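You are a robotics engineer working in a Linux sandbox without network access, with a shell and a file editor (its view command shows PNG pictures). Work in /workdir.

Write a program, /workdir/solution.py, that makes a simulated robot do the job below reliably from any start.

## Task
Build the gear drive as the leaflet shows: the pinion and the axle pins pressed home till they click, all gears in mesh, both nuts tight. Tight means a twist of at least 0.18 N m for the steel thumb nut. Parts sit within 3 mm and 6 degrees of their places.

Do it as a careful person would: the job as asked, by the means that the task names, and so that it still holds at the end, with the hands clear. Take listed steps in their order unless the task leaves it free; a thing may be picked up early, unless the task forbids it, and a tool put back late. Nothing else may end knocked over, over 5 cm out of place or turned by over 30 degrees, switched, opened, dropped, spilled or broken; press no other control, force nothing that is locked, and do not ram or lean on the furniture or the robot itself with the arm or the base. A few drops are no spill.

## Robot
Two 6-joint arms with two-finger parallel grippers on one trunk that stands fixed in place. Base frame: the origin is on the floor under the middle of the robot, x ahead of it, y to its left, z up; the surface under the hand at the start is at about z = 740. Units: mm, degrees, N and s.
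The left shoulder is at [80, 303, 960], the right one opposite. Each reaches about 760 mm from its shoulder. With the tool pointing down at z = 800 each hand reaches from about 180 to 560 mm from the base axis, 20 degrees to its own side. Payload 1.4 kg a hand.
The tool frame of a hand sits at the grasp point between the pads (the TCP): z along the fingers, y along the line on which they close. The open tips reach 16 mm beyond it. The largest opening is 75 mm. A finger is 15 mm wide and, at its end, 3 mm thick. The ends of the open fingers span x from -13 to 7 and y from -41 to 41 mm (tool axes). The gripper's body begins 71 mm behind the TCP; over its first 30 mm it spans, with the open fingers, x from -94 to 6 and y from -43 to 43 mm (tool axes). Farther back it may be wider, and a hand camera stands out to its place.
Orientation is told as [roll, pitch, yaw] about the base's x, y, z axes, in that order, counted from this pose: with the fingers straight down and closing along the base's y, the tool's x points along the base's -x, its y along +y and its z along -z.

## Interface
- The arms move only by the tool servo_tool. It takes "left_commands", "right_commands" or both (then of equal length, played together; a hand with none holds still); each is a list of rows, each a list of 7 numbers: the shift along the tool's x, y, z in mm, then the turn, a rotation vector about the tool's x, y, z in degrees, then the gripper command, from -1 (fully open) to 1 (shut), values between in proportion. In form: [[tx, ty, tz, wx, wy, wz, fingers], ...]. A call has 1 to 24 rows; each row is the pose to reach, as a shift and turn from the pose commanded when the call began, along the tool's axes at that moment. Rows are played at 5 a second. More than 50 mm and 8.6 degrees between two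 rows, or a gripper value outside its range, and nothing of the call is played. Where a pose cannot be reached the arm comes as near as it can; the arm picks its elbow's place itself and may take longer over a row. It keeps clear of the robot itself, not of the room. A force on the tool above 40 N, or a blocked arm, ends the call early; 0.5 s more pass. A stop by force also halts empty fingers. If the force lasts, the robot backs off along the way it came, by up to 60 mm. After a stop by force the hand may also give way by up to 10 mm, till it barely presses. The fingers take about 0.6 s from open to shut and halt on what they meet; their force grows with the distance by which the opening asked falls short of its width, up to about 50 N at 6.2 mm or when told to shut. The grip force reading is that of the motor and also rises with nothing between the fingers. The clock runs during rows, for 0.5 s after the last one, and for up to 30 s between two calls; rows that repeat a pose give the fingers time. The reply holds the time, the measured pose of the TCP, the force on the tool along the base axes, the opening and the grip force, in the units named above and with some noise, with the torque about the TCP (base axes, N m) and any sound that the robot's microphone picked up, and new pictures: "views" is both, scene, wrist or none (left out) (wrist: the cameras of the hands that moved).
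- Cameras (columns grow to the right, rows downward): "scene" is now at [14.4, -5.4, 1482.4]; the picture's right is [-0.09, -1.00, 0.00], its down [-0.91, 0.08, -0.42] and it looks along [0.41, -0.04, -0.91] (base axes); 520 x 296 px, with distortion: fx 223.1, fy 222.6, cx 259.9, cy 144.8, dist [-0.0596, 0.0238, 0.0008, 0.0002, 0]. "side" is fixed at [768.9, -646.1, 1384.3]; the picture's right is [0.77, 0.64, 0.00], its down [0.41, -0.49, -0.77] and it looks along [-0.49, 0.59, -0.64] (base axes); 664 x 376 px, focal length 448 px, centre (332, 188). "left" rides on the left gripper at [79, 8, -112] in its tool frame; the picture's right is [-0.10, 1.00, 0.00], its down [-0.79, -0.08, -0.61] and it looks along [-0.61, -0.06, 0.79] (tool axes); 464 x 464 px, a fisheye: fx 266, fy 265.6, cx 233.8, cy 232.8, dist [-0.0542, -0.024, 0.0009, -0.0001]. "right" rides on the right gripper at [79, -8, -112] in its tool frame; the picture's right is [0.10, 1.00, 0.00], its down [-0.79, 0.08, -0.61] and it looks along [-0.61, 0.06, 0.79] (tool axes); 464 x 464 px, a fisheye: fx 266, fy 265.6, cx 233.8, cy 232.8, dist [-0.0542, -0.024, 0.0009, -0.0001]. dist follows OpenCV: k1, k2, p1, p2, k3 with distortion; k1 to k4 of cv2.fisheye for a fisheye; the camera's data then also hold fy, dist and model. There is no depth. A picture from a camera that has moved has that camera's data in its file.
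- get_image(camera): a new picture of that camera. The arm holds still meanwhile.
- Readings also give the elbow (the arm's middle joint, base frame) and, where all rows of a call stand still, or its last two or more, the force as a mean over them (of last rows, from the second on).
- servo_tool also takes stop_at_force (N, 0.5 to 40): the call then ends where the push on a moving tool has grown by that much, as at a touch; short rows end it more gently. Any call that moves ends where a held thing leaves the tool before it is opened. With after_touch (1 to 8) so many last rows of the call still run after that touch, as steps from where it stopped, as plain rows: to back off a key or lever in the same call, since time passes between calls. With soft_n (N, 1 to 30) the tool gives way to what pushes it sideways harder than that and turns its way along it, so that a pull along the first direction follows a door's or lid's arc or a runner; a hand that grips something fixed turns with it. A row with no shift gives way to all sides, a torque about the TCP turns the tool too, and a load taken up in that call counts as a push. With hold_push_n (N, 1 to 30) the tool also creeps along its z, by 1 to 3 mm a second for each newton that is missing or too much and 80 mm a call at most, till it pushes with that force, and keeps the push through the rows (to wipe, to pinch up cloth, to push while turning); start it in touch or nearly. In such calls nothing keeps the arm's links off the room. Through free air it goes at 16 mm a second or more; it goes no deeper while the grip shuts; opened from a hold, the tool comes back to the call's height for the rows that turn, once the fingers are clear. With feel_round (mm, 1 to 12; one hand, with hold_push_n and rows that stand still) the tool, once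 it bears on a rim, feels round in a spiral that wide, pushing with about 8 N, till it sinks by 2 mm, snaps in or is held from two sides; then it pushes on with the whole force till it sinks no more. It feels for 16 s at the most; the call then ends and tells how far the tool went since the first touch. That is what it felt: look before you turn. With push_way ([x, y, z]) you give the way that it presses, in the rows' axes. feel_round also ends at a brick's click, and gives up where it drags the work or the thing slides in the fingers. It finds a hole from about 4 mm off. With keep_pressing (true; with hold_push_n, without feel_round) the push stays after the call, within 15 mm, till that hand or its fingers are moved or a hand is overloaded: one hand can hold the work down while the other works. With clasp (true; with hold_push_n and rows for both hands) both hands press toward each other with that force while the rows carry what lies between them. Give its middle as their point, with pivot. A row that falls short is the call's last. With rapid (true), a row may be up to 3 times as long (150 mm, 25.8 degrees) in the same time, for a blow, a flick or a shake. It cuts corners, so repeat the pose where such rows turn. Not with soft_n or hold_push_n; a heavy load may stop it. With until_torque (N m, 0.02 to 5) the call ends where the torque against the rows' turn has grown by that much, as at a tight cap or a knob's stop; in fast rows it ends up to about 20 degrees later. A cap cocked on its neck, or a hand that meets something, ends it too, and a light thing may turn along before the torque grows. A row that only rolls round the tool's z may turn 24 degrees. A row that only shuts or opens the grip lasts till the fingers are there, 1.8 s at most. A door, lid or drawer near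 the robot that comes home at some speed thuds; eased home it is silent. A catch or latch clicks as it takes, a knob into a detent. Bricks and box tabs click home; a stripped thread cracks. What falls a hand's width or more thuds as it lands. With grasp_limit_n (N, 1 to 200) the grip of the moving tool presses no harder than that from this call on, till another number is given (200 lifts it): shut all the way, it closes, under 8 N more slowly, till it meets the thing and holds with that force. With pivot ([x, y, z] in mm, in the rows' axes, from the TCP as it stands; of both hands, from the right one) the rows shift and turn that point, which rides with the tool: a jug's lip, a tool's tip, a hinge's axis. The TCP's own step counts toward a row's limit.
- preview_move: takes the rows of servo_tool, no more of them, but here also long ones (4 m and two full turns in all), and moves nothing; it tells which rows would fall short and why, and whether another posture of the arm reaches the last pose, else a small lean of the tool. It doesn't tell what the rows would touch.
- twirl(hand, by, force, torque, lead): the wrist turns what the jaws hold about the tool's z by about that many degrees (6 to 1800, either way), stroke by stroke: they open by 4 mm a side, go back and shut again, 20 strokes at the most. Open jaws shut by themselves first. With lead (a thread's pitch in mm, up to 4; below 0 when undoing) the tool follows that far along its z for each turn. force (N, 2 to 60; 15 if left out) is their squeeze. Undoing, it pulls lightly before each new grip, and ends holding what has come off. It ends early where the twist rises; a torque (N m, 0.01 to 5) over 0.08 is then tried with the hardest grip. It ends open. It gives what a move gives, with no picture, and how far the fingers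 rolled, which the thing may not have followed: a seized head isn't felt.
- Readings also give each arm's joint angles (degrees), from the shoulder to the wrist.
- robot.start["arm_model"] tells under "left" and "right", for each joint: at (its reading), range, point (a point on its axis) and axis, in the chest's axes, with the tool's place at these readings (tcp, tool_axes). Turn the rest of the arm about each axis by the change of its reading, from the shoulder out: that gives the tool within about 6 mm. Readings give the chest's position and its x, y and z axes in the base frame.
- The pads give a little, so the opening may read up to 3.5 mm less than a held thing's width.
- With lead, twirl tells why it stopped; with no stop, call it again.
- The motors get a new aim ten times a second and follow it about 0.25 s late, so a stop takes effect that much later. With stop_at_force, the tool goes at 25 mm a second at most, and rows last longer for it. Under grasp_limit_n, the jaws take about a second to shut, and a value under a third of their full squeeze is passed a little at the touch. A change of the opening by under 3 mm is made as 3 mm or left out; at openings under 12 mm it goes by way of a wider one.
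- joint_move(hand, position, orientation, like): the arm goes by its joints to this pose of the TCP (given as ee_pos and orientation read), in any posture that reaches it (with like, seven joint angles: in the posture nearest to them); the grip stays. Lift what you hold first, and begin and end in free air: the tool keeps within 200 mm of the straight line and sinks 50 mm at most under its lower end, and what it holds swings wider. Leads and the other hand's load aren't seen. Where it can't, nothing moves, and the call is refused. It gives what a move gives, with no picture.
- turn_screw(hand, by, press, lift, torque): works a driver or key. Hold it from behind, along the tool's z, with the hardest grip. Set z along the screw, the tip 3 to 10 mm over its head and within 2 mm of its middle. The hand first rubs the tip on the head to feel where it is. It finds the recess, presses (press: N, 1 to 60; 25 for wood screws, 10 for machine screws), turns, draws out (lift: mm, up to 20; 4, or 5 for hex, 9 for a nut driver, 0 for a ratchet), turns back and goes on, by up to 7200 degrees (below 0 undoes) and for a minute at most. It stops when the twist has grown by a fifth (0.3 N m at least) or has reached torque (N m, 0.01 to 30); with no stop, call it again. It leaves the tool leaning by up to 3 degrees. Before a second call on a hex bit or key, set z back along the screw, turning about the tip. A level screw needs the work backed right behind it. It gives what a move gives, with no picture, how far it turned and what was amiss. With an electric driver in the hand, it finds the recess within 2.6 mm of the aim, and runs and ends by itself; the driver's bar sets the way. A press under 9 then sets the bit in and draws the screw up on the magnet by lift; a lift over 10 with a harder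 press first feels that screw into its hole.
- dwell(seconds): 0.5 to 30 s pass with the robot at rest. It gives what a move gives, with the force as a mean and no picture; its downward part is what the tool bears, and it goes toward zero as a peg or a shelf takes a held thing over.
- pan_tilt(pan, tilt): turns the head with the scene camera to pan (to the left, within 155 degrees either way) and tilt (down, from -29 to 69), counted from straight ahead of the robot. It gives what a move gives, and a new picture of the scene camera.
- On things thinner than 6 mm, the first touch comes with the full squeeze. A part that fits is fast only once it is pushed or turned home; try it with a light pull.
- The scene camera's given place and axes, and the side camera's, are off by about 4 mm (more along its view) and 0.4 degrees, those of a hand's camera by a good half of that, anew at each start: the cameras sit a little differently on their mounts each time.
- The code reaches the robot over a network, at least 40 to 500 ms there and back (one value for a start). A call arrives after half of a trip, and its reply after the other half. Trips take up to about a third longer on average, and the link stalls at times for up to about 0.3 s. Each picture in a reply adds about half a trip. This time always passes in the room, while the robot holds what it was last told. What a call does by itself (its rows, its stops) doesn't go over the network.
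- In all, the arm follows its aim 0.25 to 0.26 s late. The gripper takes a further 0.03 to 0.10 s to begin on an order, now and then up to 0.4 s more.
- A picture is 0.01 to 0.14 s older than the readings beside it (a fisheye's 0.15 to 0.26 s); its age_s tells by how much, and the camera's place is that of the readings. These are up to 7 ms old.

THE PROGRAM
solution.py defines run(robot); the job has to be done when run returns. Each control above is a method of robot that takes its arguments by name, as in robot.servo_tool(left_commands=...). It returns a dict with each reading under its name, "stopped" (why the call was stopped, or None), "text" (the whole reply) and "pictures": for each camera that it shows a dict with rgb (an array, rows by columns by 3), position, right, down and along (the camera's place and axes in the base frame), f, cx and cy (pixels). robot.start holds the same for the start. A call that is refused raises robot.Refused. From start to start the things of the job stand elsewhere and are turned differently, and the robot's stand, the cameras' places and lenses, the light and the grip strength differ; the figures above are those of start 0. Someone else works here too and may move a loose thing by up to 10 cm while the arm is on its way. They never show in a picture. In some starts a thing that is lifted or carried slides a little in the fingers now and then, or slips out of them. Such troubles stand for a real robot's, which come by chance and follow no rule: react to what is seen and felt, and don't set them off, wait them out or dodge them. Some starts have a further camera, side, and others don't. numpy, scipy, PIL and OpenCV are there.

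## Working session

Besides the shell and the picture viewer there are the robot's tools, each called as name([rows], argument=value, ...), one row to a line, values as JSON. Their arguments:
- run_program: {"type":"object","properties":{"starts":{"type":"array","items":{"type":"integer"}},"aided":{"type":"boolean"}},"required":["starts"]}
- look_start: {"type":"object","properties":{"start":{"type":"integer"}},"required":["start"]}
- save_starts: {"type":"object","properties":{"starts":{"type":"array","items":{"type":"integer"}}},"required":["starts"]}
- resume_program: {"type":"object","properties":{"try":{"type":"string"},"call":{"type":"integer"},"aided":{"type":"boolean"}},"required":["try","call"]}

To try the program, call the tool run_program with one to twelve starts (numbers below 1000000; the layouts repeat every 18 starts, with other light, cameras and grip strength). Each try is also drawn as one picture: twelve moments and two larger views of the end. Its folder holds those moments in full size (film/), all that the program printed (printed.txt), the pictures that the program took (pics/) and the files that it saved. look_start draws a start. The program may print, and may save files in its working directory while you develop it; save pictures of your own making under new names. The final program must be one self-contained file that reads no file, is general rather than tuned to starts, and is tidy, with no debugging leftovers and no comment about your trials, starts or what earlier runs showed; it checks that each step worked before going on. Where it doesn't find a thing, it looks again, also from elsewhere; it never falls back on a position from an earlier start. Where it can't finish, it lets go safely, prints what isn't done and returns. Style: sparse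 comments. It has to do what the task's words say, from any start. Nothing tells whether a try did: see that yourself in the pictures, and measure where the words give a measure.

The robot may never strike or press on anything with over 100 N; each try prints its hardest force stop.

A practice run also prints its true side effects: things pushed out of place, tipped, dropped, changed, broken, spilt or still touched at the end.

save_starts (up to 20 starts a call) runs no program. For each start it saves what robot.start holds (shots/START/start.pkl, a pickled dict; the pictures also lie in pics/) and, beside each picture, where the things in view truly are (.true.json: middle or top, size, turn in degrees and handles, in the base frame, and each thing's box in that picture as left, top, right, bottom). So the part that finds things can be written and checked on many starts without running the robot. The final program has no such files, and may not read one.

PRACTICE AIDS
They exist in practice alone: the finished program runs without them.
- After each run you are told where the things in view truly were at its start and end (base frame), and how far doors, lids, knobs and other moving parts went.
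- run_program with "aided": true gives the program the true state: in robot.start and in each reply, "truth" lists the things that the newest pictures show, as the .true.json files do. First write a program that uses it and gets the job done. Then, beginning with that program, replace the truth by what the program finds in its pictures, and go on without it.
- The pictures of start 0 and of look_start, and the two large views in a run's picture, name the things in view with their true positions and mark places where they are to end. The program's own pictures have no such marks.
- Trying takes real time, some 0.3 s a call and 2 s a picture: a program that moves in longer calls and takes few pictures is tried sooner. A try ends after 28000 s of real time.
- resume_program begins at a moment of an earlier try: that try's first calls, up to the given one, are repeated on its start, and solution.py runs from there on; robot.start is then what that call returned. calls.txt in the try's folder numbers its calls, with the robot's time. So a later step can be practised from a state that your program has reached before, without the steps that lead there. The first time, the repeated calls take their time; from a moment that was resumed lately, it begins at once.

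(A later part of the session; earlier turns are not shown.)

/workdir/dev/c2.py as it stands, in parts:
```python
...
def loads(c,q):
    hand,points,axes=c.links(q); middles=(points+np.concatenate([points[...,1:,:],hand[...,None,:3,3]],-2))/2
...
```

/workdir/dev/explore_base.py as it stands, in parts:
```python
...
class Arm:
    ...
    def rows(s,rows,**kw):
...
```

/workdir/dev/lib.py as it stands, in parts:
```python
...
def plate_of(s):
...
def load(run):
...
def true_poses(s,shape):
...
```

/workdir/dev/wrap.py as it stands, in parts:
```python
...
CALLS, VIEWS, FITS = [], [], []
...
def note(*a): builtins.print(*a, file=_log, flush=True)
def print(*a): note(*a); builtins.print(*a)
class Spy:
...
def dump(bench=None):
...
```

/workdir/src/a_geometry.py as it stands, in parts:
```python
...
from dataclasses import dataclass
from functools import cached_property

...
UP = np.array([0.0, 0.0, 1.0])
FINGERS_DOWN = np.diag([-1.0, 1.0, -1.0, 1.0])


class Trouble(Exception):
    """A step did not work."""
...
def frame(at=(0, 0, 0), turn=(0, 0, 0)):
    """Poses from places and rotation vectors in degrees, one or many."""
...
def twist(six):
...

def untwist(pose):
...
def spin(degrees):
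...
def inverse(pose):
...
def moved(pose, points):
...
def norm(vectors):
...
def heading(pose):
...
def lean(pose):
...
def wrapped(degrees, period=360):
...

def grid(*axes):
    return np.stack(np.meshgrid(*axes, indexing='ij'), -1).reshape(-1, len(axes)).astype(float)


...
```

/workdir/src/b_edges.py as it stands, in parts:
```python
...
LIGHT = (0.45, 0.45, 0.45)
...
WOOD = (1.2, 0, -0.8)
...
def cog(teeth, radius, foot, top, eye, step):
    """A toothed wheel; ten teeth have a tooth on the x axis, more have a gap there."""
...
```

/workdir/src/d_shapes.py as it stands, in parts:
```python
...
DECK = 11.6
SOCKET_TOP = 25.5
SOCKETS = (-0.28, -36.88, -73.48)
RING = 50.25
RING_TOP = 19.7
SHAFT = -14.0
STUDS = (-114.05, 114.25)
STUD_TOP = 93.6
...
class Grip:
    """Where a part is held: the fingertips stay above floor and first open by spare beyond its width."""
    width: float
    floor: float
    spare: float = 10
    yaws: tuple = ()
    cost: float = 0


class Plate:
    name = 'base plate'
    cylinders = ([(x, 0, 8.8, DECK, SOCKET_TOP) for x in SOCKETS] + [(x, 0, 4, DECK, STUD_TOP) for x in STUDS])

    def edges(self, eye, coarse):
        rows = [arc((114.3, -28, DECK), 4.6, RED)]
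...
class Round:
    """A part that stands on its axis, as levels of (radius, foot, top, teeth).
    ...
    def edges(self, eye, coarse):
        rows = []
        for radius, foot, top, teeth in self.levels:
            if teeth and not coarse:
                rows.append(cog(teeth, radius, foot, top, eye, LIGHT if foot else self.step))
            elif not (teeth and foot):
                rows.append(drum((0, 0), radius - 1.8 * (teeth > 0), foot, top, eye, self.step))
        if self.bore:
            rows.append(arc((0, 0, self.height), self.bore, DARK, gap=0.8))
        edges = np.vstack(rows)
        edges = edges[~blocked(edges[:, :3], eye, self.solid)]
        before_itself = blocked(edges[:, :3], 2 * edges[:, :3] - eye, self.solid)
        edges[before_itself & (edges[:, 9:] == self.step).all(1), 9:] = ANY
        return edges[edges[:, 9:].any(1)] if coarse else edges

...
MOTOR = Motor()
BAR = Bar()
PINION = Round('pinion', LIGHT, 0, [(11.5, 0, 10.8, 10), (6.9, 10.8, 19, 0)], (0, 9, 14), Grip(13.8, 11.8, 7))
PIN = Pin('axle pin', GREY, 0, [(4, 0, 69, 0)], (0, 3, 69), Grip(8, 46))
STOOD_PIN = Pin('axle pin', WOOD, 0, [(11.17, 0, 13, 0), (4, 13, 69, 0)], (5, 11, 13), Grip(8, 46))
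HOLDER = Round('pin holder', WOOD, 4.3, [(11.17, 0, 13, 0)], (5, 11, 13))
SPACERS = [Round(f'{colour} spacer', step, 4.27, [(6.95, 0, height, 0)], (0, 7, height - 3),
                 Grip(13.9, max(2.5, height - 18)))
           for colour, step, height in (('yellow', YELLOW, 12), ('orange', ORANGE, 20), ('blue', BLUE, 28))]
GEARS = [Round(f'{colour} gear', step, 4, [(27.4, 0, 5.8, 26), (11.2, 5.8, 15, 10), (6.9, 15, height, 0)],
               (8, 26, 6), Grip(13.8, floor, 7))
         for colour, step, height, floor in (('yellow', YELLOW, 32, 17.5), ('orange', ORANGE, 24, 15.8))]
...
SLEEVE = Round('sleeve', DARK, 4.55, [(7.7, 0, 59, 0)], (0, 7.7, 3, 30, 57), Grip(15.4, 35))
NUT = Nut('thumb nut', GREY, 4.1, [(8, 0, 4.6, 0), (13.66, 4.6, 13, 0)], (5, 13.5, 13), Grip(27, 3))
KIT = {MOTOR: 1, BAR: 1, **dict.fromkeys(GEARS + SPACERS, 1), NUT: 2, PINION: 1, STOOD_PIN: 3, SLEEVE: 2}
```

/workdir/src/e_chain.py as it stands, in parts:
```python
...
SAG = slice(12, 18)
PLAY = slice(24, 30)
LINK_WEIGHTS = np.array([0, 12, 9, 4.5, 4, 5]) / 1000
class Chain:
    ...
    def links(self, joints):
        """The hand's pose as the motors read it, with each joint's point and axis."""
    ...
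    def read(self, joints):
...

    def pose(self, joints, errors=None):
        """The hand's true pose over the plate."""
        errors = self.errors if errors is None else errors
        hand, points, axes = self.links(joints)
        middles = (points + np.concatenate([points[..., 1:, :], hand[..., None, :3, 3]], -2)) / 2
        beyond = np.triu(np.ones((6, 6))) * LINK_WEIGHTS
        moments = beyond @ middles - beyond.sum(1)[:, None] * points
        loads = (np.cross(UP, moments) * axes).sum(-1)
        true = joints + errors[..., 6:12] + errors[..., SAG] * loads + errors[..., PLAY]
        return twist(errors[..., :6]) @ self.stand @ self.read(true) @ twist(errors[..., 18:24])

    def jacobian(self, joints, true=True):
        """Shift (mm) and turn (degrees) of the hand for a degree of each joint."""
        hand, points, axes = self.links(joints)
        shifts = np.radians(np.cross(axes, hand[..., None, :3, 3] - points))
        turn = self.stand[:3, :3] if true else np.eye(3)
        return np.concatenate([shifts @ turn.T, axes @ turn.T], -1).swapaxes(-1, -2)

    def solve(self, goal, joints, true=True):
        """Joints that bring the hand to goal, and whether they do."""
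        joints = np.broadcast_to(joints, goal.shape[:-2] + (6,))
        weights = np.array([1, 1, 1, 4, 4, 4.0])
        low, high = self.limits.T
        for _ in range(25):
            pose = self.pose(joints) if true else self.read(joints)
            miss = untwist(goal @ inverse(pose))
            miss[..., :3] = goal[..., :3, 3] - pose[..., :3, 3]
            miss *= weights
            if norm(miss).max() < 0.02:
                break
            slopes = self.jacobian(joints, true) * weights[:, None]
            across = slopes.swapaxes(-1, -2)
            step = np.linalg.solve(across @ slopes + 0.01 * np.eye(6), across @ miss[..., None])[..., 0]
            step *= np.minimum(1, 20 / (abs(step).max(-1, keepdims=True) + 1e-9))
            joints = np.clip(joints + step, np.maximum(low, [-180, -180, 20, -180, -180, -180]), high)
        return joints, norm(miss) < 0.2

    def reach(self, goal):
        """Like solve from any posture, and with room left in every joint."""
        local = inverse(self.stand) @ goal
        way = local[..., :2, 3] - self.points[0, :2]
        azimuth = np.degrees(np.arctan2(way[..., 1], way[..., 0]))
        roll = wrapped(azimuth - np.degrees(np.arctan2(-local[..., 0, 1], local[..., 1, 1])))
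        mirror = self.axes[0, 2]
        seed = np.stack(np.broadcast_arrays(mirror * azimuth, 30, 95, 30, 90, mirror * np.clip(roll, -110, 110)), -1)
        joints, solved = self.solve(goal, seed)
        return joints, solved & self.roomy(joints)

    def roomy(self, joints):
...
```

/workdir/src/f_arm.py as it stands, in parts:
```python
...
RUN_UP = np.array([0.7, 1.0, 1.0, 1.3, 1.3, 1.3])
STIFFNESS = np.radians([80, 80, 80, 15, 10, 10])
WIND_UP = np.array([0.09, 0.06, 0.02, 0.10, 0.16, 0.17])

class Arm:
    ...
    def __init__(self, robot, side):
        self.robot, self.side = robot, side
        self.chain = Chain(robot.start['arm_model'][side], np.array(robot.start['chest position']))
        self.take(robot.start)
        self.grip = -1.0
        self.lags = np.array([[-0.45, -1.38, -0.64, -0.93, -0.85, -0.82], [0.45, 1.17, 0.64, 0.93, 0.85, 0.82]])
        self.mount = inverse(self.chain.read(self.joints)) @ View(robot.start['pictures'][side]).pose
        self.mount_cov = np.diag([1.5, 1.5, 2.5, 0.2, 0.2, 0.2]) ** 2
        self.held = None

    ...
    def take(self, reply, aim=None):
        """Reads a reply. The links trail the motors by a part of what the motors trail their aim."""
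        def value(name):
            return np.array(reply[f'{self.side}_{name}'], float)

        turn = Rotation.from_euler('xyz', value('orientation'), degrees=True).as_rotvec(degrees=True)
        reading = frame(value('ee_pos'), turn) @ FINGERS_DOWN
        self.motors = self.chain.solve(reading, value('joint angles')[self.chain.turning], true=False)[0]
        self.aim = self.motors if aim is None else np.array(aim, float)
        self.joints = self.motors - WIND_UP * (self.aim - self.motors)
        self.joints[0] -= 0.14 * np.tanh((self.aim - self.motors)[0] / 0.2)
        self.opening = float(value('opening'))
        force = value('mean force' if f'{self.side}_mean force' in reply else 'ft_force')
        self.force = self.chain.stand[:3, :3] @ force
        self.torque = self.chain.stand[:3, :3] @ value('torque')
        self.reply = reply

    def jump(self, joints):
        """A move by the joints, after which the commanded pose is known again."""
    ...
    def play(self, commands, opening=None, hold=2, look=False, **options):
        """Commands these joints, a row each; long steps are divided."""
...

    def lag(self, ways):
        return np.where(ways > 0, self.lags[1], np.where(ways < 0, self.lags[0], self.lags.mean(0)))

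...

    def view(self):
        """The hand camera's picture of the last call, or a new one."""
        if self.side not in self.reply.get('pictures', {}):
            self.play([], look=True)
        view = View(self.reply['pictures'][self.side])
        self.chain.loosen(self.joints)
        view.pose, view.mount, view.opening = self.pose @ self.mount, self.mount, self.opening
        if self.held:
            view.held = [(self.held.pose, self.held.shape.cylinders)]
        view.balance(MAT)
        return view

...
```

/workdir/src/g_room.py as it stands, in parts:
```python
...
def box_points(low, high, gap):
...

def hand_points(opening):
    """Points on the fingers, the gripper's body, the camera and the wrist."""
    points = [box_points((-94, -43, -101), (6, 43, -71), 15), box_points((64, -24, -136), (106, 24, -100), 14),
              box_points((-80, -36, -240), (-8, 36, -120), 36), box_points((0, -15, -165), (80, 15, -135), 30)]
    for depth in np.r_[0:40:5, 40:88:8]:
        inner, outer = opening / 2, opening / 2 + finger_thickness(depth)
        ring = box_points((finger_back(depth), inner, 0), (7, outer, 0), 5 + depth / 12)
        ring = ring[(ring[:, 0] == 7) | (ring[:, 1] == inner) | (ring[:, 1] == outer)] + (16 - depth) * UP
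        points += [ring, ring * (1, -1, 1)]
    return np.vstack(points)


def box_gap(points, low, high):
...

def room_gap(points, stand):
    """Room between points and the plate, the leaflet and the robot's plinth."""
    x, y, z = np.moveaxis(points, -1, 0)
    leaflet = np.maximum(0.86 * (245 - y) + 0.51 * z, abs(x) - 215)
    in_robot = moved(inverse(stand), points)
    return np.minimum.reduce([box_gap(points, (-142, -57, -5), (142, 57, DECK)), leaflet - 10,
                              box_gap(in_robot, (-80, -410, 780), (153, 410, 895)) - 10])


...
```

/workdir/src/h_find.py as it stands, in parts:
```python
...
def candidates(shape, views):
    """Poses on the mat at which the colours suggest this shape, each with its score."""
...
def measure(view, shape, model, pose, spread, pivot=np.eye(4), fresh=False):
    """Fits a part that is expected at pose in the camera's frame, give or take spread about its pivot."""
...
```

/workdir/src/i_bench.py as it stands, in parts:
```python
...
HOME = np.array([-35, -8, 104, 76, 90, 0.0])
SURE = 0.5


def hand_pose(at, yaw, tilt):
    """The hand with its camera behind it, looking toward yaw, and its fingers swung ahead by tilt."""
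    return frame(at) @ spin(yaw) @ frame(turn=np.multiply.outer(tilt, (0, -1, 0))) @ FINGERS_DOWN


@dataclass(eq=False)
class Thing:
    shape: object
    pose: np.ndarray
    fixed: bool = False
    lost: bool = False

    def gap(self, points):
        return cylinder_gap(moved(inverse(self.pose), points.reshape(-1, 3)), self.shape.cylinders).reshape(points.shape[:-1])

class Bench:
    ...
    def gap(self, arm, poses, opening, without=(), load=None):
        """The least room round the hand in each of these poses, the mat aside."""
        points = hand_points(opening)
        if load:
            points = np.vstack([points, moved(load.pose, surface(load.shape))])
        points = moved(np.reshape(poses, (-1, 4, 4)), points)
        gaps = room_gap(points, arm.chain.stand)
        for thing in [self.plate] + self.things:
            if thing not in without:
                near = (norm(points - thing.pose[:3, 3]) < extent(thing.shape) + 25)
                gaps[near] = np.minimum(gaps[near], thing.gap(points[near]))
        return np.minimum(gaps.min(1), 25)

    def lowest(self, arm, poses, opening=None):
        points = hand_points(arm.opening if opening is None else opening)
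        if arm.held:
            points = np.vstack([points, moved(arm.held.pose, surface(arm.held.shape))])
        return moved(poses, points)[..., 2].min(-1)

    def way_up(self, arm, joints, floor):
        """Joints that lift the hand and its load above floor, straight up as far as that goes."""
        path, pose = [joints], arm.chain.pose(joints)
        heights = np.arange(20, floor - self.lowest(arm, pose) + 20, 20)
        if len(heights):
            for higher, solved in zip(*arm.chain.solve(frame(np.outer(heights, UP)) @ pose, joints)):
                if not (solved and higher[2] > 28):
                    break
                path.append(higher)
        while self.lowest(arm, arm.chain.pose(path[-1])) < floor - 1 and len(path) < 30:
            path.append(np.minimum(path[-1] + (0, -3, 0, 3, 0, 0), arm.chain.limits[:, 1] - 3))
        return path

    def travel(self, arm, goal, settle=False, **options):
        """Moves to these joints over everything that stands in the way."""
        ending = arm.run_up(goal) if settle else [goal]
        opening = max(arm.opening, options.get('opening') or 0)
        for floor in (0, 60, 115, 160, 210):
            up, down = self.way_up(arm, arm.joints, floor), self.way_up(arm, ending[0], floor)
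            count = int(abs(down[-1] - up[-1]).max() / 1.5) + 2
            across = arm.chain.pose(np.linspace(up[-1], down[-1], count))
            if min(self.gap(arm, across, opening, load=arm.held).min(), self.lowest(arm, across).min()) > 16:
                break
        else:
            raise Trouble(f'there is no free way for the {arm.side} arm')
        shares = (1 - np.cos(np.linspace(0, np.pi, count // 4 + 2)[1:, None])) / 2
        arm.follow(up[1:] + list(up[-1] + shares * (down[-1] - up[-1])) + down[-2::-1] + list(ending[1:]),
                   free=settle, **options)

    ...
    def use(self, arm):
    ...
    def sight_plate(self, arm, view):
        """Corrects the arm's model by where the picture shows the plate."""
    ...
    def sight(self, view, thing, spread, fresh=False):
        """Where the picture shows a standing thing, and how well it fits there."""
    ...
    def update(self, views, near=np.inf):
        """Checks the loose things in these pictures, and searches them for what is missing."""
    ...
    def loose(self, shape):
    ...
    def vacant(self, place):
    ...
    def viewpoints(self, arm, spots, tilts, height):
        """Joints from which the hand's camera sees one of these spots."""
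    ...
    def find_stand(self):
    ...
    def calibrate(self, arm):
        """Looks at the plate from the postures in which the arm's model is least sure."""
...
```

```bash
cd /workdir && python3 - <<'E'
p='src/d_shapes.py'; s=open(p).read()
s=s.replace('''            if teeth and not coarse:
                rows.append(cog(teeth, radius, foot, top, eye, LIGHT if foot else self.step))
            elif not (teeth and foot):
''','''            if teeth and foot and (coarse or norm(eye) > 220):
                continue
            if teeth and not coarse:
                rows.append(cog(teeth, radius, foot, top, eye, LIGHT if foot else self.step))
            else:
''')
s=s.replace('''    cost: float = 0

''','''    cost: float = 0

    def hand(self, yaw, tilt):
        angle = np.radians(tilt)
        height = self.floor + 7 * (abs(np.cos(angle)) + abs(np.sin(angle)))
        return hand_pose(np.multiply.outer(height, UP), yaw, tilt) @ frame(-PAD)

''')
s=s.replace("max(2.5, height - 18)","max(3.5, height - 18)")
s=s.replace("KIT = {","STAND = Round('wooden ring', WOOD, 0, [(17, 0, 13, 0)], (9, 15, 10))\nKIT = {")
open(p,'w').write(s)

p='src/a_geometry.py'; s=open(p).read()
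s=s.replace("FINGERS_DOWN = np.diag([-1.0, 1.0, -1.0, 1.0])\n","FINGERS_DOWN = np.diag([-1.0, 1.0, -1.0, 1.0])\nPAD = np.array([0.0, 0.0, 9.0])\n")
s=s.replace('''def grid(''','''def hand_pose(at, yaw, tilt):
    """The hand with its camera behind it, looking toward yaw, and its fingers swung ahead by tilt."""
    return frame(at) @ spin(yaw) @ frame(turn=np.multiply.outer(tilt, (0, -1, 0))) @ FINGERS_DOWN


def hand_yaw(pose):
    return np.degrees(np.arctan2(-pose[..., 0, 1], pose[..., 1, 1]))


def raised(pose, height):
    return frame(np.multiply.outer(height, UP)) @ pose


def grid(''')
open(p,'w').write(s)

p='src/e_chain.py'; s=open(p).read()
a=s.index("    def pose(self, joints, errors=None):"); b=s.index("    def jacobian")
s=s[:a]+'''    def loads(self, joints):
        """The torque of the arm's own weight about each joint, in N m."""
        hand, points, axes = self.links(joints)
        middles = (points + np.concatenate([points[..., 1:, :], hand[..., None, :3, 3]], -2)) / 2
        beyond = np.triu(np.ones((6, 6))) * LINK_WEIGHTS
        moments = beyond @ middles - beyond.sum(1)[:, None] * points
        return (np.cross(UP, moments) * axes).sum(-1)

    def pose(self, joints, errors=None):
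        """The hand's true pose over the plate."""
        errors = self.errors if errors is None else errors
        true = joints + errors[..., 6:12] + errors[..., SAG] * self.loads(joints) + errors[..., PLAY]
        return twist(errors[..., :6]) @ self.stand @ self.read(true) @ twist(errors[..., 18:24])

'''+s[b:]
a=s.index("        joints = np.broadcast_to(joints, goal.shape"); b=s.index("    def reach")
s=s[:a]+'''        batch, goal = goal.shape[:-2], goal.reshape(-1, 4, 4)
        joints = np.broadcast_to(joints, batch + (6,)).reshape(-1, 6).astype(float)
        weights = np.array([1, 1, 1, 4, 4, 4.0])
        low, high = self.limits.T
        misses, going = np.full(len(goal), np.inf), np.arange(len(goal))
        for turn in range(25):
            if not len(going):
                break
            pose = self.pose(joints[going]) if true else self.read(joints[going])
            miss = untwist(goal[going] @ inverse(pose))
            miss[:, :3] = goal[going, :3, 3] - pose[:, :3, 3]
            miss *= weights
            gaining = (norm(miss) > 0.02) & ((norm(miss) < 0.9 * misses[going]) | (turn < 5))
            misses[going] = norm(miss)
            going, miss = going[gaining], miss[gaining]
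            slopes = self.jacobian(joints[going], true) * weights[:, None]
            across = slopes.swapaxes(-1, -2)
            step = np.linalg.solve(across @ slopes + 0.01 * np.eye(6), across @ miss[..., None])[..., 0]
            step *= np.minimum(1, 20 / (abs(step).max(-1, keepdims=True) + 1e-9))
            joints[going] = np.clip(joints[going] + step, np.maximum(low, [-180, -180, 15, -180, -180, -180]), high)
        return joints.reshape(batch + (6,)), misses.reshape(batch) < 0.2

'''+s[b:]
s=s.replace("np.degrees(np.arctan2(-local[..., 0, 1], local[..., 1, 1]))","hand_yaw(local)")
open(p,'w').write(s)

p='src/f_arm.py'; s=open(p).read()
s=s.replace("self.lags = np.array([[-0.45, -1.38, -0.64, -0.93, -0.85, -0.82], [0.45, 1.17, 0.64, 0.93, 0.85, 0.82]])",
            "self.lags = np.array([[-0.55, -0.55, -0.55, -0.7, -0.85, -0.7], [0.55, 0.4, 0.5, 0.9, 0.85, 0.7]])")
a=s.index("    def lag(self"); b=s.index("    def view(")
s=s[:a]+'''    def lag(self, joints, ways):
        """How far the aims must lead the joints to keep them moving these ways."""
        return (np.where(ways > 0, self.lags[1], self.lags[0])
                + ways * FRICTION_PER_LOAD * abs(self.chain.loads(joints)))

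    def follow(self, path, learn=False, **options):
        """Leads each joint along the path by its lag; a joint that is to rest is led by less."""
        path = np.reshape(path, (-1, 6))
        steps = np.diff(np.vstack([self.joints, path]), axis=0)
        idle = abs(path - self.joints).max(0) < 0.2
        ways, commands = np.where(self.aim > self.joints, 1, -1), []
        for joints, step in zip(path, steps):
            ways = np.where(idle | (abs(step) < 0.01), ways, np.sign(step))
            lag = self.lag(joints, ways)
            commands.append(np.where(idle, self.joints + 0.55 * lag, joints + lag))
        self.play(commands, **options)
        if learn:
            for i in np.flatnonzero(~idle):
                self.lags[int(ways[i] > 0), i] += 0.5 * np.clip(path[-1, i] - self.joints[i], -0.5, 0.5)

    def rest(self, **options):
        self.follow([self.joints], **options)

    def straight(self, goal, pace):
        """Joints along a straight line to a pose, slower toward its end."""
        start = self.pose
        shift = goal[:3, 3] - start[:3, 3]
        turn = untwist(goal @ inverse(start))[3:]
        length = max(norm(shift), 4 * norm(turn), 1)
        left = [0.0]
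        while left[-1] < length:
            left.append(left[-1] + min(pace, 1.2 + 0.3 * left[-1]))
        shares = 1 - np.array(left[-2::-1]) / left[-1]
        poses = frame(turn=np.outer(shares, turn)) @ start
        poses[:, :3, 3] = start[:3, 3] + np.outer(shares, shift)
        path, solved = self.chain.solve(poses, self.joints)
        if not solved.all():
            raise Trouble(f'the {self.side} arm cannot follow a straight line there')
        return path

    def glide(self, goal, pace=8, **options):
        self.follow(self.straight(goal, pace), **options)

    def sinking(self, joints):
        """How the joints turn while the hand sinks by a millimetre."""
        return np.linalg.solve(self.chain.jacobian(joints), [0, 0, -1, 0, 0, 0])

    def run_up(self, joints):
        """A short, slow path to these joints that loads them the way a descent will."""
        sink = self.sinking(joints)
        ways = np.where(abs(sink) > 0.015, np.sign(sink), np.where(self.aim > self.joints, 1, -1))
        back = ways * np.maximum(RUN_UP, 8 * abs(sink))
        return joints - np.outer([1, *np.linspace(1, 0, 8)], back)

    def joints_for(self, goal):
        joints, solved = self.chain.solve(goal, self.joints)
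        if not solved:
            raise Trouble(f'the {self.side} arm does not reach there')
        return joints

    def miss(self, goal):
        """How far the pads are from where they should be."""
        return moved(goal, PAD) - moved(self.pose, PAD)

    def settle(self, goal, tolerance, **options):
        """Runs up to a pose till the hand is within tolerance of it sideways."""
        for attempt in range(4):
            self.follow(self.run_up(self.joints_for(goal)), learn=True, hold=1, **options)
            if norm(self.miss(goal)[:2]) < tolerance * (1 + attempt / 3):
                break

    def press(self, goal, force):
        """Aims each joint beyond the pose by as much as a push straight down takes of it."""
        joints = self.joints_for(goal)
        jacobian = self.chain.jacobian(joints)
        push = -force * UP
        torques = (push @ np.degrees(jacobian[:3]) + np.cross(goal[:3, :3] @ PAD, push) @ jacobian[3:]) / 1000
        lead = self.lag(joints, np.sign(torques)) * np.minimum(1, abs(torques) / 0.3)
        self.play(np.linspace(self.aim, joints + lead + torques / STIFFNESS * (1 + WIND_UP), 5)[1:], hold=3)

'''+s[b:]
s=s.replace("WIND_UP = np","FRICTION_PER_LOAD = np.array([0, 0.1, 0, 0, 0, 0])\nWIND_UP = np")
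s=s.replace("            self.play([], look=True)","            self.rest(look=True, hold=1)")
s=s.replace("        self.reply = reply\n","        self.reply = reply\n        self.heard += ' '.join(f'{key} {reply[key]}' for key in reply if 'sound' in key or 'heard' in key)\n")
s=s.replace("        self.take(robot.start)\n","        self.heard = ''\n        self.take(robot.start)\n")
s=s.replace("view.held = [(self.held.pose, self.held.shape.cylinders)]","view.held = [(self.held.pose, self.held.shape.cylinders)]")
open(p,'w').write(s)

p='src/g_room.py'; s=open(p).read()
s=s.replace("box_points((64, -24, -136), (106, 24, -100), 14)","box_points((70, -20, -136), (101, 20, -105), 11)")
s=s.replace("box_points((-80, -36, -240), (-8, 36, -120), 36), box_points((0, -15, -165), (80, 15, -135), 30)","box_points((-80, -36, -240), (-8, 36, -120), 36), box_points((0, -10, -126), (70, 10, -116), 20)")
s=s.replace("def hand_points","@cache\ndef hand_points")
s=s.replace("def room_gap(points, stand):","def room_gap(points, robot):").replace("moved(inverse(stand), points)","moved(inverse(robot), points)")
s=s.replace("box_gap(in_robot, (-80, -410, 780), (153, 410, 895)) - 10]","box_gap(in_robot, (-80, -410, 700), (153, 410, 895)) - 3]")
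open(p,'w').write(s)
p='src/a_geometry.py'; s=open(p).read(); s=s.replace("import cached_property","import cache, cached_property"); open(p,'w').write(s)

p='src/i_bench.py'; s=open(p).read()
a=s.index("def hand_pose("); b=s.index("@dataclass(eq=False)"); s=s[:a]+s[b:]
s=s.replace("SURE = 0.5","SURE = 0.45")
s=s.replace("points = hand_points(opening)","points = hand_points(round(opening))").replace("hand_points(arm.opening if opening is None else opening)","hand_points(round(arm.opening if opening is None else opening))")
s=s.replace("room_gap(points, arm.chain.stand)","room_gap(points, twist(arm.chain.errors[:6]) @ arm.chain.stand)")
s=s.replace("for floor in (0, 60, 115, 160, 210):","for floor in (80, 115, 160, 210):")
s=s.replace("frame(np.outer(heights, UP)) @ pose","raised(pose, heights)")
s=s.replace("                   free=settle, **options)","                   learn=settle, **options)")
s=s.replace("        return np.minimum(gaps.min(1), 25)","        return gaps.min(1, initial=25)")
open(p,'w').write(s)
E
cat > src/j_work.py <<'E'


# ---------------------------------------------------------------- handling parts

TILTS = np.array([-35, -25, -15, -5, 5, 15, 25, 35, 45, 53])
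SPOTS = [(90, -110), (300, -100), (300, 110), (90, 130)]


@dataclass
class Seat:
    """Where a part belongs. Its foot meets its mate at the height mouth.

    pitch is the turn after which the part fits again, 0 for any turn.
    """
    pose: np.ndarray
    mouth: float
    pitch: float = 0


@dataclass
class Grasp:
    cost: float
    arm: Arm = None
    thing: Thing = None
    grip: Grip = None
    yaw: float = 0
    tilt: float = 0

    @property
    def pose(self):
        turn = heading(self.thing.pose) if self.grip.yaws else 0
        return frame(self.thing.pose[:3, 3], turn * UP) @ self.grip.hand(self.yaw, self.tilt)


@dataclass(eq=False)
class Held:
    """A part in the fingers, with its pose in the hand's frame now and as it was taken."""
    shape: object
    grip: Grip
    pose: np.ndarray
    taken: np.ndarray


class Worker(Bench):
    """Finds, takes and sets parts."""

    def survey(self, arm, scatter=0):
        """Pictures of this arm's half of the mat."""
        self.use(arm)
        views = []
        for spot in np.array(SPOTS) * (-1 if arm.side == 'left' else 1, 1):
            spot = spot + self.random.uniform(-scatter, scatter, 2)
            joints, options = self.viewpoints(arm, [spot], (-20, -10, 0, 10, 20, 30, 40), 200 - scatter)
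            if len(joints):
                costs = abs(joints[:, 5]) / 3 + abs(options[:, 2]) + self.random.uniform(0, scatter, len(joints))
                self.travel(arm, joints[costs.argmin()], look=True, opening=75)
                views.append(self.look(arm))
        return views

    def prepare(self):
        self.find_stand()
        views = []
        for arm in self.arms:
            self.calibrate(arm)
            views += self.survey(arm)
        self.update(views)
        for score, pose in candidates(STAND, views):
            if score > 0.4 and self.vacant(pose[:3, 3]):
                self.things.append(Thing(STAND, pose, True))

    def seek(self, shape):
        """The loose things of a shape; looks for them if none is known."""
        for thing in [thing for thing in self.things if thing.shape is shape and thing.lost]:
            arm = self.arms[int(moved(inverse(self.arms[0].chain.stand), thing.pose[:3, 3])[1] < 0)]
            joints, options = self.viewpoints(arm, [thing.pose[:2, 3]], (-20, -10, 0, 10, 20, 30, 40), 190)
            if len(joints) and not self.loose(shape):
                self.use(arm)
                self.travel(arm, joints[np.argmin(abs(joints[:, 5]) / 3 + abs(options[:, 2]))], look=True, opening=75)
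                self.update([self.look(arm)], 400)
        for scatter in (0, 40, 60):
            for arm in self.arms:
                if not self.loose(shape):
                    self.update(self.survey(arm, scatter))
        if not self.loose(shape):
            raise Trouble(f'no {shape.name} is to be seen')
        return self.loose(shape)

    def look(self, arm):
        view = arm.view()
        self.sight_plate(arm, view)
        return view

    def sight_held(self, arm, view, start, spread):
        """Where the picture shows the part to be in the hand."""
        held, hidden = arm.held, view.held
        hand = inverse(start)
        pivot = frame(moved(hand, PAD)[2] * UP, hand_yaw(hand) * UP)
        view.held = []
        pose, found = measure(view, held.shape, held.shape.edges, inverse(arm.mount) @ start, spread, pivot)
        view.held = hidden
        return arm.mount @ pose, found

    def check_hold(self, arm):
        """Looks at the plate and at the part in the fingers, which may have slid."""
        held = arm.held
        if arm.opening < held.grip.width - 5:
            raise Trouble(f'the {held.shape.name} has slipped out of the fingers')
        view = self.look(arm)
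        pose, found = self.sight_held(arm, view, held.taken, (0.5, 0.4, 1.2, 0.3, 0.6, 1.5))
        slid, other = self.sight_held(arm, view, held.taken, (2.5, 0.5, 4, 0.4, 5, 2))
        if other.hits.sum() > 1.2 * found.hits.sum() + 3 and other.share > SURE:
            held.pose = held.taken = slid
        elif found.share > 0.35:
            held.pose = pose
        return view

    def effort(self, arm, poses, lift, opening, without=()):
        """How awkward it is to work in each pose and to rise from it; infinite where it cannot be done."""
        joints, good = arm.chain.reach(poses)
        costs = np.full(len(poses), np.inf)
        if good.any():
            higher, solved = arm.chain.solve(raised(poses[good], lift), joints[good])
            gaps = self.gap(arm, poses[good], opening, without)
            possible = solved & arm.chain.roomy(higher) & (gaps > 1.8)
            possible &= moved(poses[good], hand_points(round(opening)))[..., 2].min(1) > 2
            strain = np.maximum(0, 65 - higher[:, 2]) / 2 + np.maximum(0, abs(higher[:, 5]) - 60) / 5
            costs[good] = np.where(possible, strain + 60 / np.maximum(gaps, 1), np.inf)
        return costs

    def plan(self, thing, seat=None):
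        """The best grasp of a thing with which it also goes to its seat, if one is given."""
        best = Grasp(np.inf)
        for arm in self.arms:
            for grip in thing.shape.grips if seat is None else thing.shape.grips[:1]:
                yaws = grip.yaws or np.arange(0, 360, 15)
                tilts = TILTS if seat is None else TILTS[TILTS <= 25]
                hands = grip.hand(*grid(yaws, tilts).T)
                opening = grip.width + grip.spare
                start = thing.pose if grip.yaws else frame(thing.pose[:3, 3])
                costs = self.effort(arm, start @ hands, max(25, thing.shape.height - grip.floor + 12), opening, [thing])
                costs = costs.reshape(len(yaws), -1) + np.maximum(tilts, -tilts / 2) + grip.cost
                if seat is not None and costs.min() < np.inf:
                    put = self.effort(arm, seat.pose @ hands, seat.mouth - seat.pose[2, 3] + 14, opening, [thing])
                    put = put.reshape(len(yaws), -1)
                    costs += put if thing.shape.keyed else put.min(0)
                i, j = np.unravel_index(costs.argmin(), costs.shape)
                if costs[i, j] < best.cost:
                    best = Grasp(costs[i, j], arm, thing, grip, yaws[i], tilts[j])
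        return best

    def pick(self, grasp):
        arm, thing, grip = grasp.arm, grasp.thing, grasp.grip
        shape, opening = thing.shape, grip.width + grip.spare
        over = shape.height - grip.floor + 6
        self.use(arm)
        start = arm.chain.reach(raised(grasp.pose, over))[0]
        self.travel(arm, self.way_up(arm, start, 80)[-1], look=True, opening=opening)
        for near in (False, True):
            before = thing.pose
            if near:
                arm.follow(self.way_up(arm, start, 80)[-2::-1] or [start], hold=0)
                arm.settle(raised(grasp.pose, over), 1.5)
            self.update([self.look(arm)], 200 if near else 280)
            if thing.lost or thing not in self.things or norm(thing.pose[:3, 3] - before[:3, 3]) > 6:
                raise Trouble(f'the {shape.name} is not where it was')
            if self.gap(arm, grasp.pose, opening, [thing])[0] < 1:
                raise Trouble(f'something is in the way of the {shape.name}')
        if norm(arm.miss(grasp.pose)[:2]) > 1.5:
            arm.settle(raised(grasp.pose, over), 1.2)
        for _ in range(3):
            arm.glide(grasp.pose, 3)
            if arm.miss(grasp.pose)[2] > -1.2:
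                break
        arm.rest(opening=0, hold=3, look=True)
        if not -4.5 < arm.opening - grip.width < 1.5:
            self.let_go(arm, opening, over + 10)
            raise Trouble(f'the fingers did not close on the {shape.name}')
        view = self.look(arm)
        pose = inverse(arm.pose) @ thing.pose
        pose[1, 3] -= moved(pose, moved(inverse(pose), PAD)[2] * UP)[1]
        arm.held = Held(shape, grip, pose, pose)
        pose, found = self.sight_held(arm, view, pose, (1.5, 0.5, 0.5, 0.4, 0.3, 3))
        if found.share > 0.35:
            arm.held.pose = arm.held.taken = pose
        self.things.remove(thing)
        self.wanted[shape] -= 1
        if shape is STOOD_PIN:
            arm.held.shape = PIN
            self.things.append(Thing(HOLDER, thing.pose, True))
        arm.glide(raised(arm.pose, 22), 4)

    def let_go(self, arm, opening, rise):
        arm.rest(hold=1)
        arm.rest(opening=opening, hold=3)
        arm.held = None
        arm.glide(raised(arm.pose, rise), 6, look=True)

    def hand_at(self, arm, seat, yaw):
        """The hand's pose that has the held part on its seat, looking as near toward yaw as that allows."""
        turn = wrapped(yaw - hand_yaw(seat.pose @ inverse(arm.held.pose)))
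        if seat.pitch:
            turn = np.round(turn / seat.pitch) * seat.pitch
        return seat.pose @ spin(turn) @ inverse(arm.held.pose)

    def bring(self, arm, seat):
        """Carries the held part to over its seat; gives the hand's yaw there."""
        grip, lift = arm.held.grip, seat.mouth - seat.pose[2, 3]
        hands = self.hand_at(arm, seat, np.arange(0, 360, 10))
        costs = self.effort(arm, hands, lift + 12, grip.width + grip.spare)
        if costs.min() == np.inf:
            raise Trouble(f'the {arm.held.shape.name} cannot be brought to its place as it is held')
        hand = hands[np.argmin(costs + abs(wrapped(hand_yaw(hands) - 90)) / 30)]
        self.travel(arm, arm.chain.reach(raised(hand, lift + 12))[0], settle=True, look=True)
        return hand_yaw(hand)

    def foot(self, arm):
        return arm.pose @ arm.held.pose

    def insert(self, arm, seat, depth=5):
        """Brings the held part's foot past the mouth; after a miss, it measures where the foot has landed."""
        yaw, lift = self.bring(arm, seat), seat.mouth - seat.pose[2, 3]
        self.check_hold(arm)
        for attempt in range(12):
            aside = frame(self.random.normal(0, 0.25 * max(0, attempt - 2), 3) * (1, 1, 0))
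            arm.settle(raised(aside @ self.hand_at(arm, seat, yaw), lift + 5), 0.7)
            if attempt == 0:
                self.check_hold(arm)
                if norm(arm.miss(self.hand_at(arm, seat, yaw))[:2]) > 0.8:
                    arm.settle(raised(self.hand_at(arm, seat, yaw), lift + 5), 0.7)
            goal = aside @ self.hand_at(arm, seat, yaw)
            arm.glide(raised(goal, lift - depth - 5), 1.4, look=True)
            self.check_hold(arm)
            trace('insert', attempt, self.foot(arm)[:3, 3] - (*seat.pose[:2, 3], seat.mouth), lean(self.foot(arm)), arm.force)
            if self.foot(arm)[2, 3] < seat.mouth - 3:
                return yaw
            arm.glide(raised(arm.pose, 8), 3, hold=0)
        raise Trouble(f'the {arm.held.shape.name} does not go in')

    def push_home(self, arm, seat, yaw, forces, click=False):
        goal = self.hand_at(arm, seat, yaw)
        arm.heard = ''
        arm.glide(goal, 4)
        for force in forces:
            trace('home', force, self.foot(arm)[:3, 3] - seat.pose[:3, 3], lean(self.foot(arm)), arm.force, arm.heard)
            if 'click' in arm.heard if click else self.foot(arm)[2, 3] < seat.pose[2, 3] + 0.7:
                break
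            arm.press(goal, force)
        trace('home', self.foot(arm)[:3, 3] - seat.pose[:3, 3], lean(self.foot(arm)), arm.force, arm.heard)

    def release(self, arm, pose, spread):
        """Lets the part go and looks at it; gives it as a thing, where it is seen."""
        held = arm.held
        thing = Thing(held.shape, frame(pose[:3, 3], heading(self.foot(arm)) * UP), True)
        self.things.append(thing)
        self.let_go(arm, held.grip.width + held.grip.spare, held.shape.height - held.grip.floor + 14)
        seen, found = self.sight(self.look(arm), thing, spread)
        trace('released', seen[:3, 3] - pose[:3, 3], heading(seen), found.share)
        if found.share > 0.35:
            thing.pose = frame(seen[:3, 3], heading(seen) * UP)
        return thing, found.share > 0.35

    def set_down(self, arm, seat=None):
        """Stands the held part on a free spot of the mat, if possible one from which it gets to its seat."""
        held = arm.held
        radius = max(np.hypot(x, y) + r for x, y, r, _, _ in held.shape.cylinders)
        spots = grid(np.arange(-350, 351, 35), np.arange(-165, 166, 33), [4])
        room = np.minimum.reduce([room_gap(spots, arm.chain.stand)] + [thing.gap(spots) for thing in self.things])
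        spots = spots[room > radius + 18] * (1, 1, 0)
        centre = np.r_[(self.foot(arm) if seat is None else seat.pose)[0, 3], -60, 0]
        spots = spots[np.argsort(norm(spots - centre))[:30]]
        poses = frame(spots[:, None], np.outer(np.arange(0, 360, 30), UP)).reshape(-1, 4, 4)
        costs = self.effort(arm, poses @ inverse(held.pose), 20, held.grip.width + 16)
        costs += norm(poses[:, :3, 3] - centre) / 12
        order = [i for i in np.argsort(costs) if costs[i] < np.inf]
        if not order:
            raise Trouble(f'there is no room to put the {held.shape.name} down')
        if not held.shape.keyed:
            order = [i for k, i in enumerate(order) if i // 12 not in np.array(order[:k]) // 12]
        if seat is not None:
            order = sorted(order[:14], key=lambda i: costs[i] + min(self.plan(Thing(held.shape, poses[i]), seat).cost, 500))
        pose = poses[order[0]]
        self.travel(arm, arm.chain.reach(raised(pose @ inverse(held.pose), 14))[0], settle=True, look=True)
        self.check_hold(arm)
        goal = self.hand_at(arm, Seat(pose, 0), hand_yaw(arm.pose))
        arm.settle(raised(goal, 6), 2)
        arm.glide(raised(goal, -3), 1.5)
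        held.grip = Grip(held.grip.width, held.grip.floor, 16)
        thing, seen = self.release(arm, frame((*self.foot(arm)[:2, 3], 0)), (2.5, 2.5, 0.4, 0.2, 0.2, 3))
        thing.fixed, thing.lost, thing.pose[2, 3] = False, not seen, 0
        self.wanted[thing.shape] = self.wanted.get(thing.shape, 0) + 1

    def fetch(self, shape, seat):
        """Takes a part so that it can go to its seat, by way of a nearer spot if need be; gives the arm."""
        for _ in range(4):
            things = self.seek(shape)
            grasp = min((self.plan(thing, seat) for thing in things), key=lambda grasp: grasp.cost)
            trace('plan', shape.name, grasp.cost, grasp.arm and grasp.arm.side, grasp.yaw, grasp.tilt)
            if grasp.cost < np.inf:
                self.pick(grasp)
                return grasp.arm
            grasp = min((self.plan(thing) for thing in things), key=lambda grasp: grasp.cost)
            trace('stage', grasp.cost, grasp.arm and grasp.arm.side, grasp.yaw, grasp.tilt)
            if grasp.cost == np.inf:
                break
            self.pick(grasp)
            self.set_down(grasp.arm, seat)
        raise Trouble(f'there is no way to take the {shape.name} to its place')
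E
cat > src/k_job.py <<'E'


# ---------------------------------------------------------------- the job

PRESSES = (10, 17, 24, 30)


class Builder(Worker):
    """The steps of the leaflet."""

    def place(self, shape, seat, forces=(3, 6), click=False, spread=(0.3, 0.3, 3, 0.2, 0.2, 3)):
        arm = self.fetch(shape, seat)
        yaw = self.insert(arm, seat)
        self.push_home(arm, seat, yaw, forces, click)
        return self.release(arm, seat.pose, spread)[0]

    def fit_motor(self):
        self.driver = self.place(MOTOR, Seat(frame((RING, 0, DECK)), RING_TOP, 360), spread=(1, 1, 1, 0.3, 0.3, 3))

    def fit_pinion(self):
        shaft = moved(self.driver.pose, (SHAFT, 0, 0))[:2]
        self.driver = self.place(PINION, Seat(frame((*shaft, DECK + 23)), DECK + 36), PRESSES, True)

    def fit_pin(self, k):
        self.place(STOOD_PIN, Seat(frame((SOCKETS[k], 0, DECK)), SOCKET_TOP), PRESSES, True)

    def fit_spacer(self, k):
        self.place(SPACERS[k], Seat(frame((SOCKETS[k], 0, SOCKET_TOP)), DECK + PIN.height))

    def fit_gear(self, k):
        turn = -wrapped(heading(self.driver.pose) - 180, 36) * 10 / 26
        pose = frame((SOCKETS[k], 0, SOCKET_TOP + SPACERS[k].height), turn * UP)
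        self.driver = self.place(GEARS[k], Seat(pose, DECK + PIN.height, 360 / 26))

    def fit_sleeve(self, k):
        self.place(SLEEVE, Seat(frame((STUDS[k], 0, DECK)), STUD_TOP))

    def fit_bar(self):
        self.place(BAR, Seat(frame((0, 0, DECK + SLEEVE.height)), STUD_TOP, 360), spread=(0.3, 0.3, 3, 1, 1, 0.3))

    def steps(self):
        return ([('the motor', self.fit_motor), ('the pinion', self.fit_pinion)]
                + [(f'axle pin {k + 1}', partial(self.fit_pin, k)) for k in range(3)]
                + [(f'the {SPACERS[k].name}', partial(self.fit_spacer, k)) for k in range(3)]
                + [(f'the {GEARS[k].name}', partial(self.fit_gear, k)) for k in range(3)]
                + [(f'sleeve {k + 1}', partial(self.fit_sleeve, k)) for k in range(2)]
                + [('the bridge bar', self.fit_bar)])
E
sed -i 's/import cache, cached_property/import cache, cached_property, partial/' src/a_geometry.py
cat >> dev/wrap.py <<'E'
def trace(*a): note('  ', f'[{CALLS[-1][0]}]', *[np.round(x, 2) if isinstance(x, (float, np.floating)) else x for x in a])
E
cat > dev/x5.py <<'E'
def run(robot):
    robot = Spy(robot); b = Builder(robot)
    try:
        b.prepare(); note([(t.shape.name, t.pose[:2, 3].round().tolist()) for t in b.things])
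        for name, step in b.steps()[:5]:
            note('STEP', name, robot.t, robot.n); step()
    except Trouble as e: print(e); note(traceback.format_exc())
    finally: dump(b)
E
dev/build.sh wrap x5
cat > /tmp/b.py <<'E'
exec(open('/workdir/dev/lib.py').read())
def trace(*a): pass
def fake(s):
    st=pickle.load(open(f'/workdir/shots/{s}/start.pkl','rb')); R=type('R',(),dict(start=st)); b=Builder(R)
    for a in b.arms: a.chain.stand=inverse(plate_of(s))
    b.things=[Thing(sh,p) for sh in KIT for p in true_poses(s,sh)]; return b
for s in map(int,sys.argv[1:]):
    b=fake(s); out=[]; t0=time.time()
    def place(shape,seat,*a,**k):
        g=min((b.plan(t,seat) for t in b.loose(shape)),key=lambda g:g.cost); mark=''
        if g.cost==np.inf: g=min((b.plan(t) for t in b.loose(shape)),key=lambda g:g.cost); mark='*'
        out.append(f'{mark}{shape.name[:2]}{shape.name.split()[-1][:2]}:'+(f'{g.arm.side[0]}{g.tilt}/{g.cost:.0f}' if g.arm else 'NONE'))
        b.things.remove(g.thing or b.loose(shape)[0]); t=Thing(PIN if shape is STOOD_PIN else shape,seat.pose,True); b.things.append(t); return t
    b.place=place
    for n,st in b.steps(): st()
    for k in(0,1): place(NUT,Seat(frame((STUDS[k],0,76.6)),STUD_TOP))
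    print(s,' '.join(out),round(time.time()-t0))
E
cp /tmp/b.py dev/plans.py; export OMP_NUM_THREADS=1 OPENBLAS_NUM_THREADS=1; (python3 dev/plans.py 0 1 2 3 4 5 6 7 8 & python3 dev/plans.py 9 10 11 12 13 14 15 16 17; wait)
```

```text
0 momo:r-15/25 pipi:r-5/13 axpi:r-5/7 axpi:r-5/7 axpi:r-5/9 *yesp:NONE orsp:r-5/36 blsp:r-5/14 yege:r-15/31 orge:l-5/21 blge:r-5/9 slsl:r5/18 *slsl:l-5/5 brba:r-5/11 thnu:r-5/13 thnu:r-5/13 4
1 *momo:NONE pipi:r-5/25 axpi:r-5/26 axpi:r25/35 axpi:r25/42 yesp:l25/44 orsp:l15/40 blsp:l-15/27 yege:l25/38 orge:l-15/30 blge:l25/36 slsl:l-5/22 *slsl:l35/40 brba:r25/40 *thnu:r-5/5 *thnu:r35/38 2
2 momo:r5/27 pipi:r-5/21 axpi:r-5/23 axpi:r-25/29 axpi:r-25/40 yesp:l5/33 orsp:l5/19 blsp:l-5/16 yege:l5/23 orge:l25/39 blge:r25/52 slsl:l-5/21 slsl:l-25/36 brba:l5/17 thnu:l-5/23 thnu:r5/15 3
3 *momo:r35/41 pipi:r25/43 axpi:r5/10 axpi:r-5/14 axpi:r-5/22 yesp:l-25/37 orsp:l15/35 blsp:r25/37 yege:l-25/34 orge:l-5/28 *blge:l45/49 slsl:l-5/25 slsl:r25/46 brba:r5/14 thnu:r-15/33 thnu:r5/19 3
4 momo:r-5/11 pipi:l5/17 axpi:r-5/9 axpi:r-5/14 axpi:r-5/22 yesp:l-5/17 *orsp:NONE blsp:l-5/12 yege:l-5/14 orge:l-5/14 blge:l-5/18 slsl:l-5/21 slsl:l-5/21 brba:l-5/11 thnu:l-35/36 thnu:r-5/22 4
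5 momo:r-5/12 pipi:r-5/27 axpi:r-5/9 axpi:r-5/14 axpi:r-5/22 yesp:l-5/17 orsp:l-5/23 blsp:l-5/12 yege:l-5/14 orge:l-5/14 blge:l-5/10 slsl:l-5/26 slsl:l15/25 brba:l-5/11 thnu:l-35/37 thnu:r-5/13 4
6 momo:r-5/30 pipi:r5/18 axpi:r-5/9 axpi:r5/13 axpi:r-5/20 yesp:l5/21 *orsp:NONE blsp:l-5/22 yege:l5/18 orge:l-5/15 blge:l-5/16 slsl:l-5/25 slsl:r25/39 brba:r5/13 thnu:r25/37 thnu:r-5/13 4
9 *momo:r-5/7 pipi:r5/16 axpi:r5/16 axpi:r-5/21 axpi:r-15/30 yesp:l5/21 orsp:l5/25 blsp:l-5/12 yege:l-5/24 orge:l-5/14 blge:l-5/10 slsl:l-5/21 slsl:l-5/31 brba:l-5/11 thnu:l15/33 thnu:r-5/13 4
10 momo:r-5/35 pipi:r25/39 axpi:r-5/19 axpi:r-5/23 axpi:r25/32 yesp:r25/42 orsp:l25/49 blsp:l25/39 yege:l25/48 *orge:l45/49 *blge:r45/53 slsl:l-15/28 *slsl:l45/51 brba:r5/28 thnu:r-35/47 thnu:r25/36 2
11 *momo:r-5/5 pipi:r-5/32 axpi:r25/35 axpi:r25/46 *axpi:r-5/5 yesp:l15/36 *orsp:l35/42 blsp:l5/21 yege:l-15/29 *orge:l35/39 blge:l5/18 slsl:l-5/20 *slsl:l25/34 brba:l15/33 *thnu:r-5/5 *thnu:r45/57 2
12 *momo:r25/39 pipi:r-5/19 axpi:r-5/19 axpi:r-5/23 axpi:r25/32 *yesp:l45/52 orsp:r25/43 *blsp:r53/90 yege:l25/55 orge:l25/40 blge:l25/33 slsl:l-15/30 *slsl:l-5/15 brba:r5/28 thnu:r-35/47 thnu:r-5/17 3
13 momo:r-5/20 pipi:r5/15 axpi:r-5/16 axpi:r-5/21 axpi:r-25/30 yesp:l15/30 orsp:l5/24 blsp:l5/23 yege:l25/37 orge:l15/29 blge:r25/37 slsl:l-5/26 slsl:l-35/73 brba:r5/23 thnu:r25/50 thnu:r25/46 3
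14 *momo:r15/24 pipi:r-5/23 axpi:r5/10 axpi:r-5/14 axpi:r-5/22 yesp:l25/41 orsp:l15/35 blsp:l5/28 yege:l-25/34 orge:r25/46 blge:l5/20 slsl:l-5/25 *slsl:l-5/21 brba:r5/14 thnu:r-15/33 thnu:r25/42 3
15 momo:r-5/18 pipi:r-5/15 axpi:r-5/9 axpi:r5/13 axpi:r-5/20 yesp:l5/21 orsp:l-5/30 blsp:l-5/12 yege:l5/18 orge:r25/48 blge:l-5/24 slsl:l-5/25 slsl:r-5/19 brba:r5/13 thnu:l5/35 thnu:r-5/13 4
16 momo:r-5/21 pipi:r5/24 axpi:r-5/19 axpi:r-5/23 axpi:r25/32 yesp:l25/71 orsp:l25/46 blsp:l25/38 yege:l25/48 *orge:l45/51 *blge:l35/44 slsl:l-15/28 slsl:r-5/18 brba:r5/28 thnu:r-35/47 thnu:r25/37 2
17 momo:r-5/21 pipi:r-5/28 axpi:r-5/7 axpi:r-5/8 axpi:r5/12 yesp:l-5/28 orsp:l15/34 blsp:l5/15 yege:l-5/25 orge:l5/21 blge:l5/19 slsl:l-5/31 *slsl:l-5/13 brba:r-5/11 thnu:r15/29 thnu:r-5/13 3Traceback (most recent call last):
  File "/workdir/dev/plans.py", line 15, in <module>
    for n,st in b.steps(): st()
                           ~~^^
  File "/workdir/src/k_job.py", line 28, in fit_spacer
    self.place(SPACERS[k], Seat(frame((SOCKETS[k], 0, SOCKET_TOP)), DECK + PIN.height))
    ~~~~~~~~~~^^^^^^^^^^^^^^^^^^^^^^^^^^^^^^^^^^^^^^^^^^^^^^^^^^^^^^^^^^^^^^^^^^^^^^^^^
  File "/workdir/dev/plans.py", line 10, in place
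    g=min((b.plan(t,seat) for t in b.loose(shape)),key=lambda g:g.cost); mark=''
ValueError: min() iterable argument is empty
```

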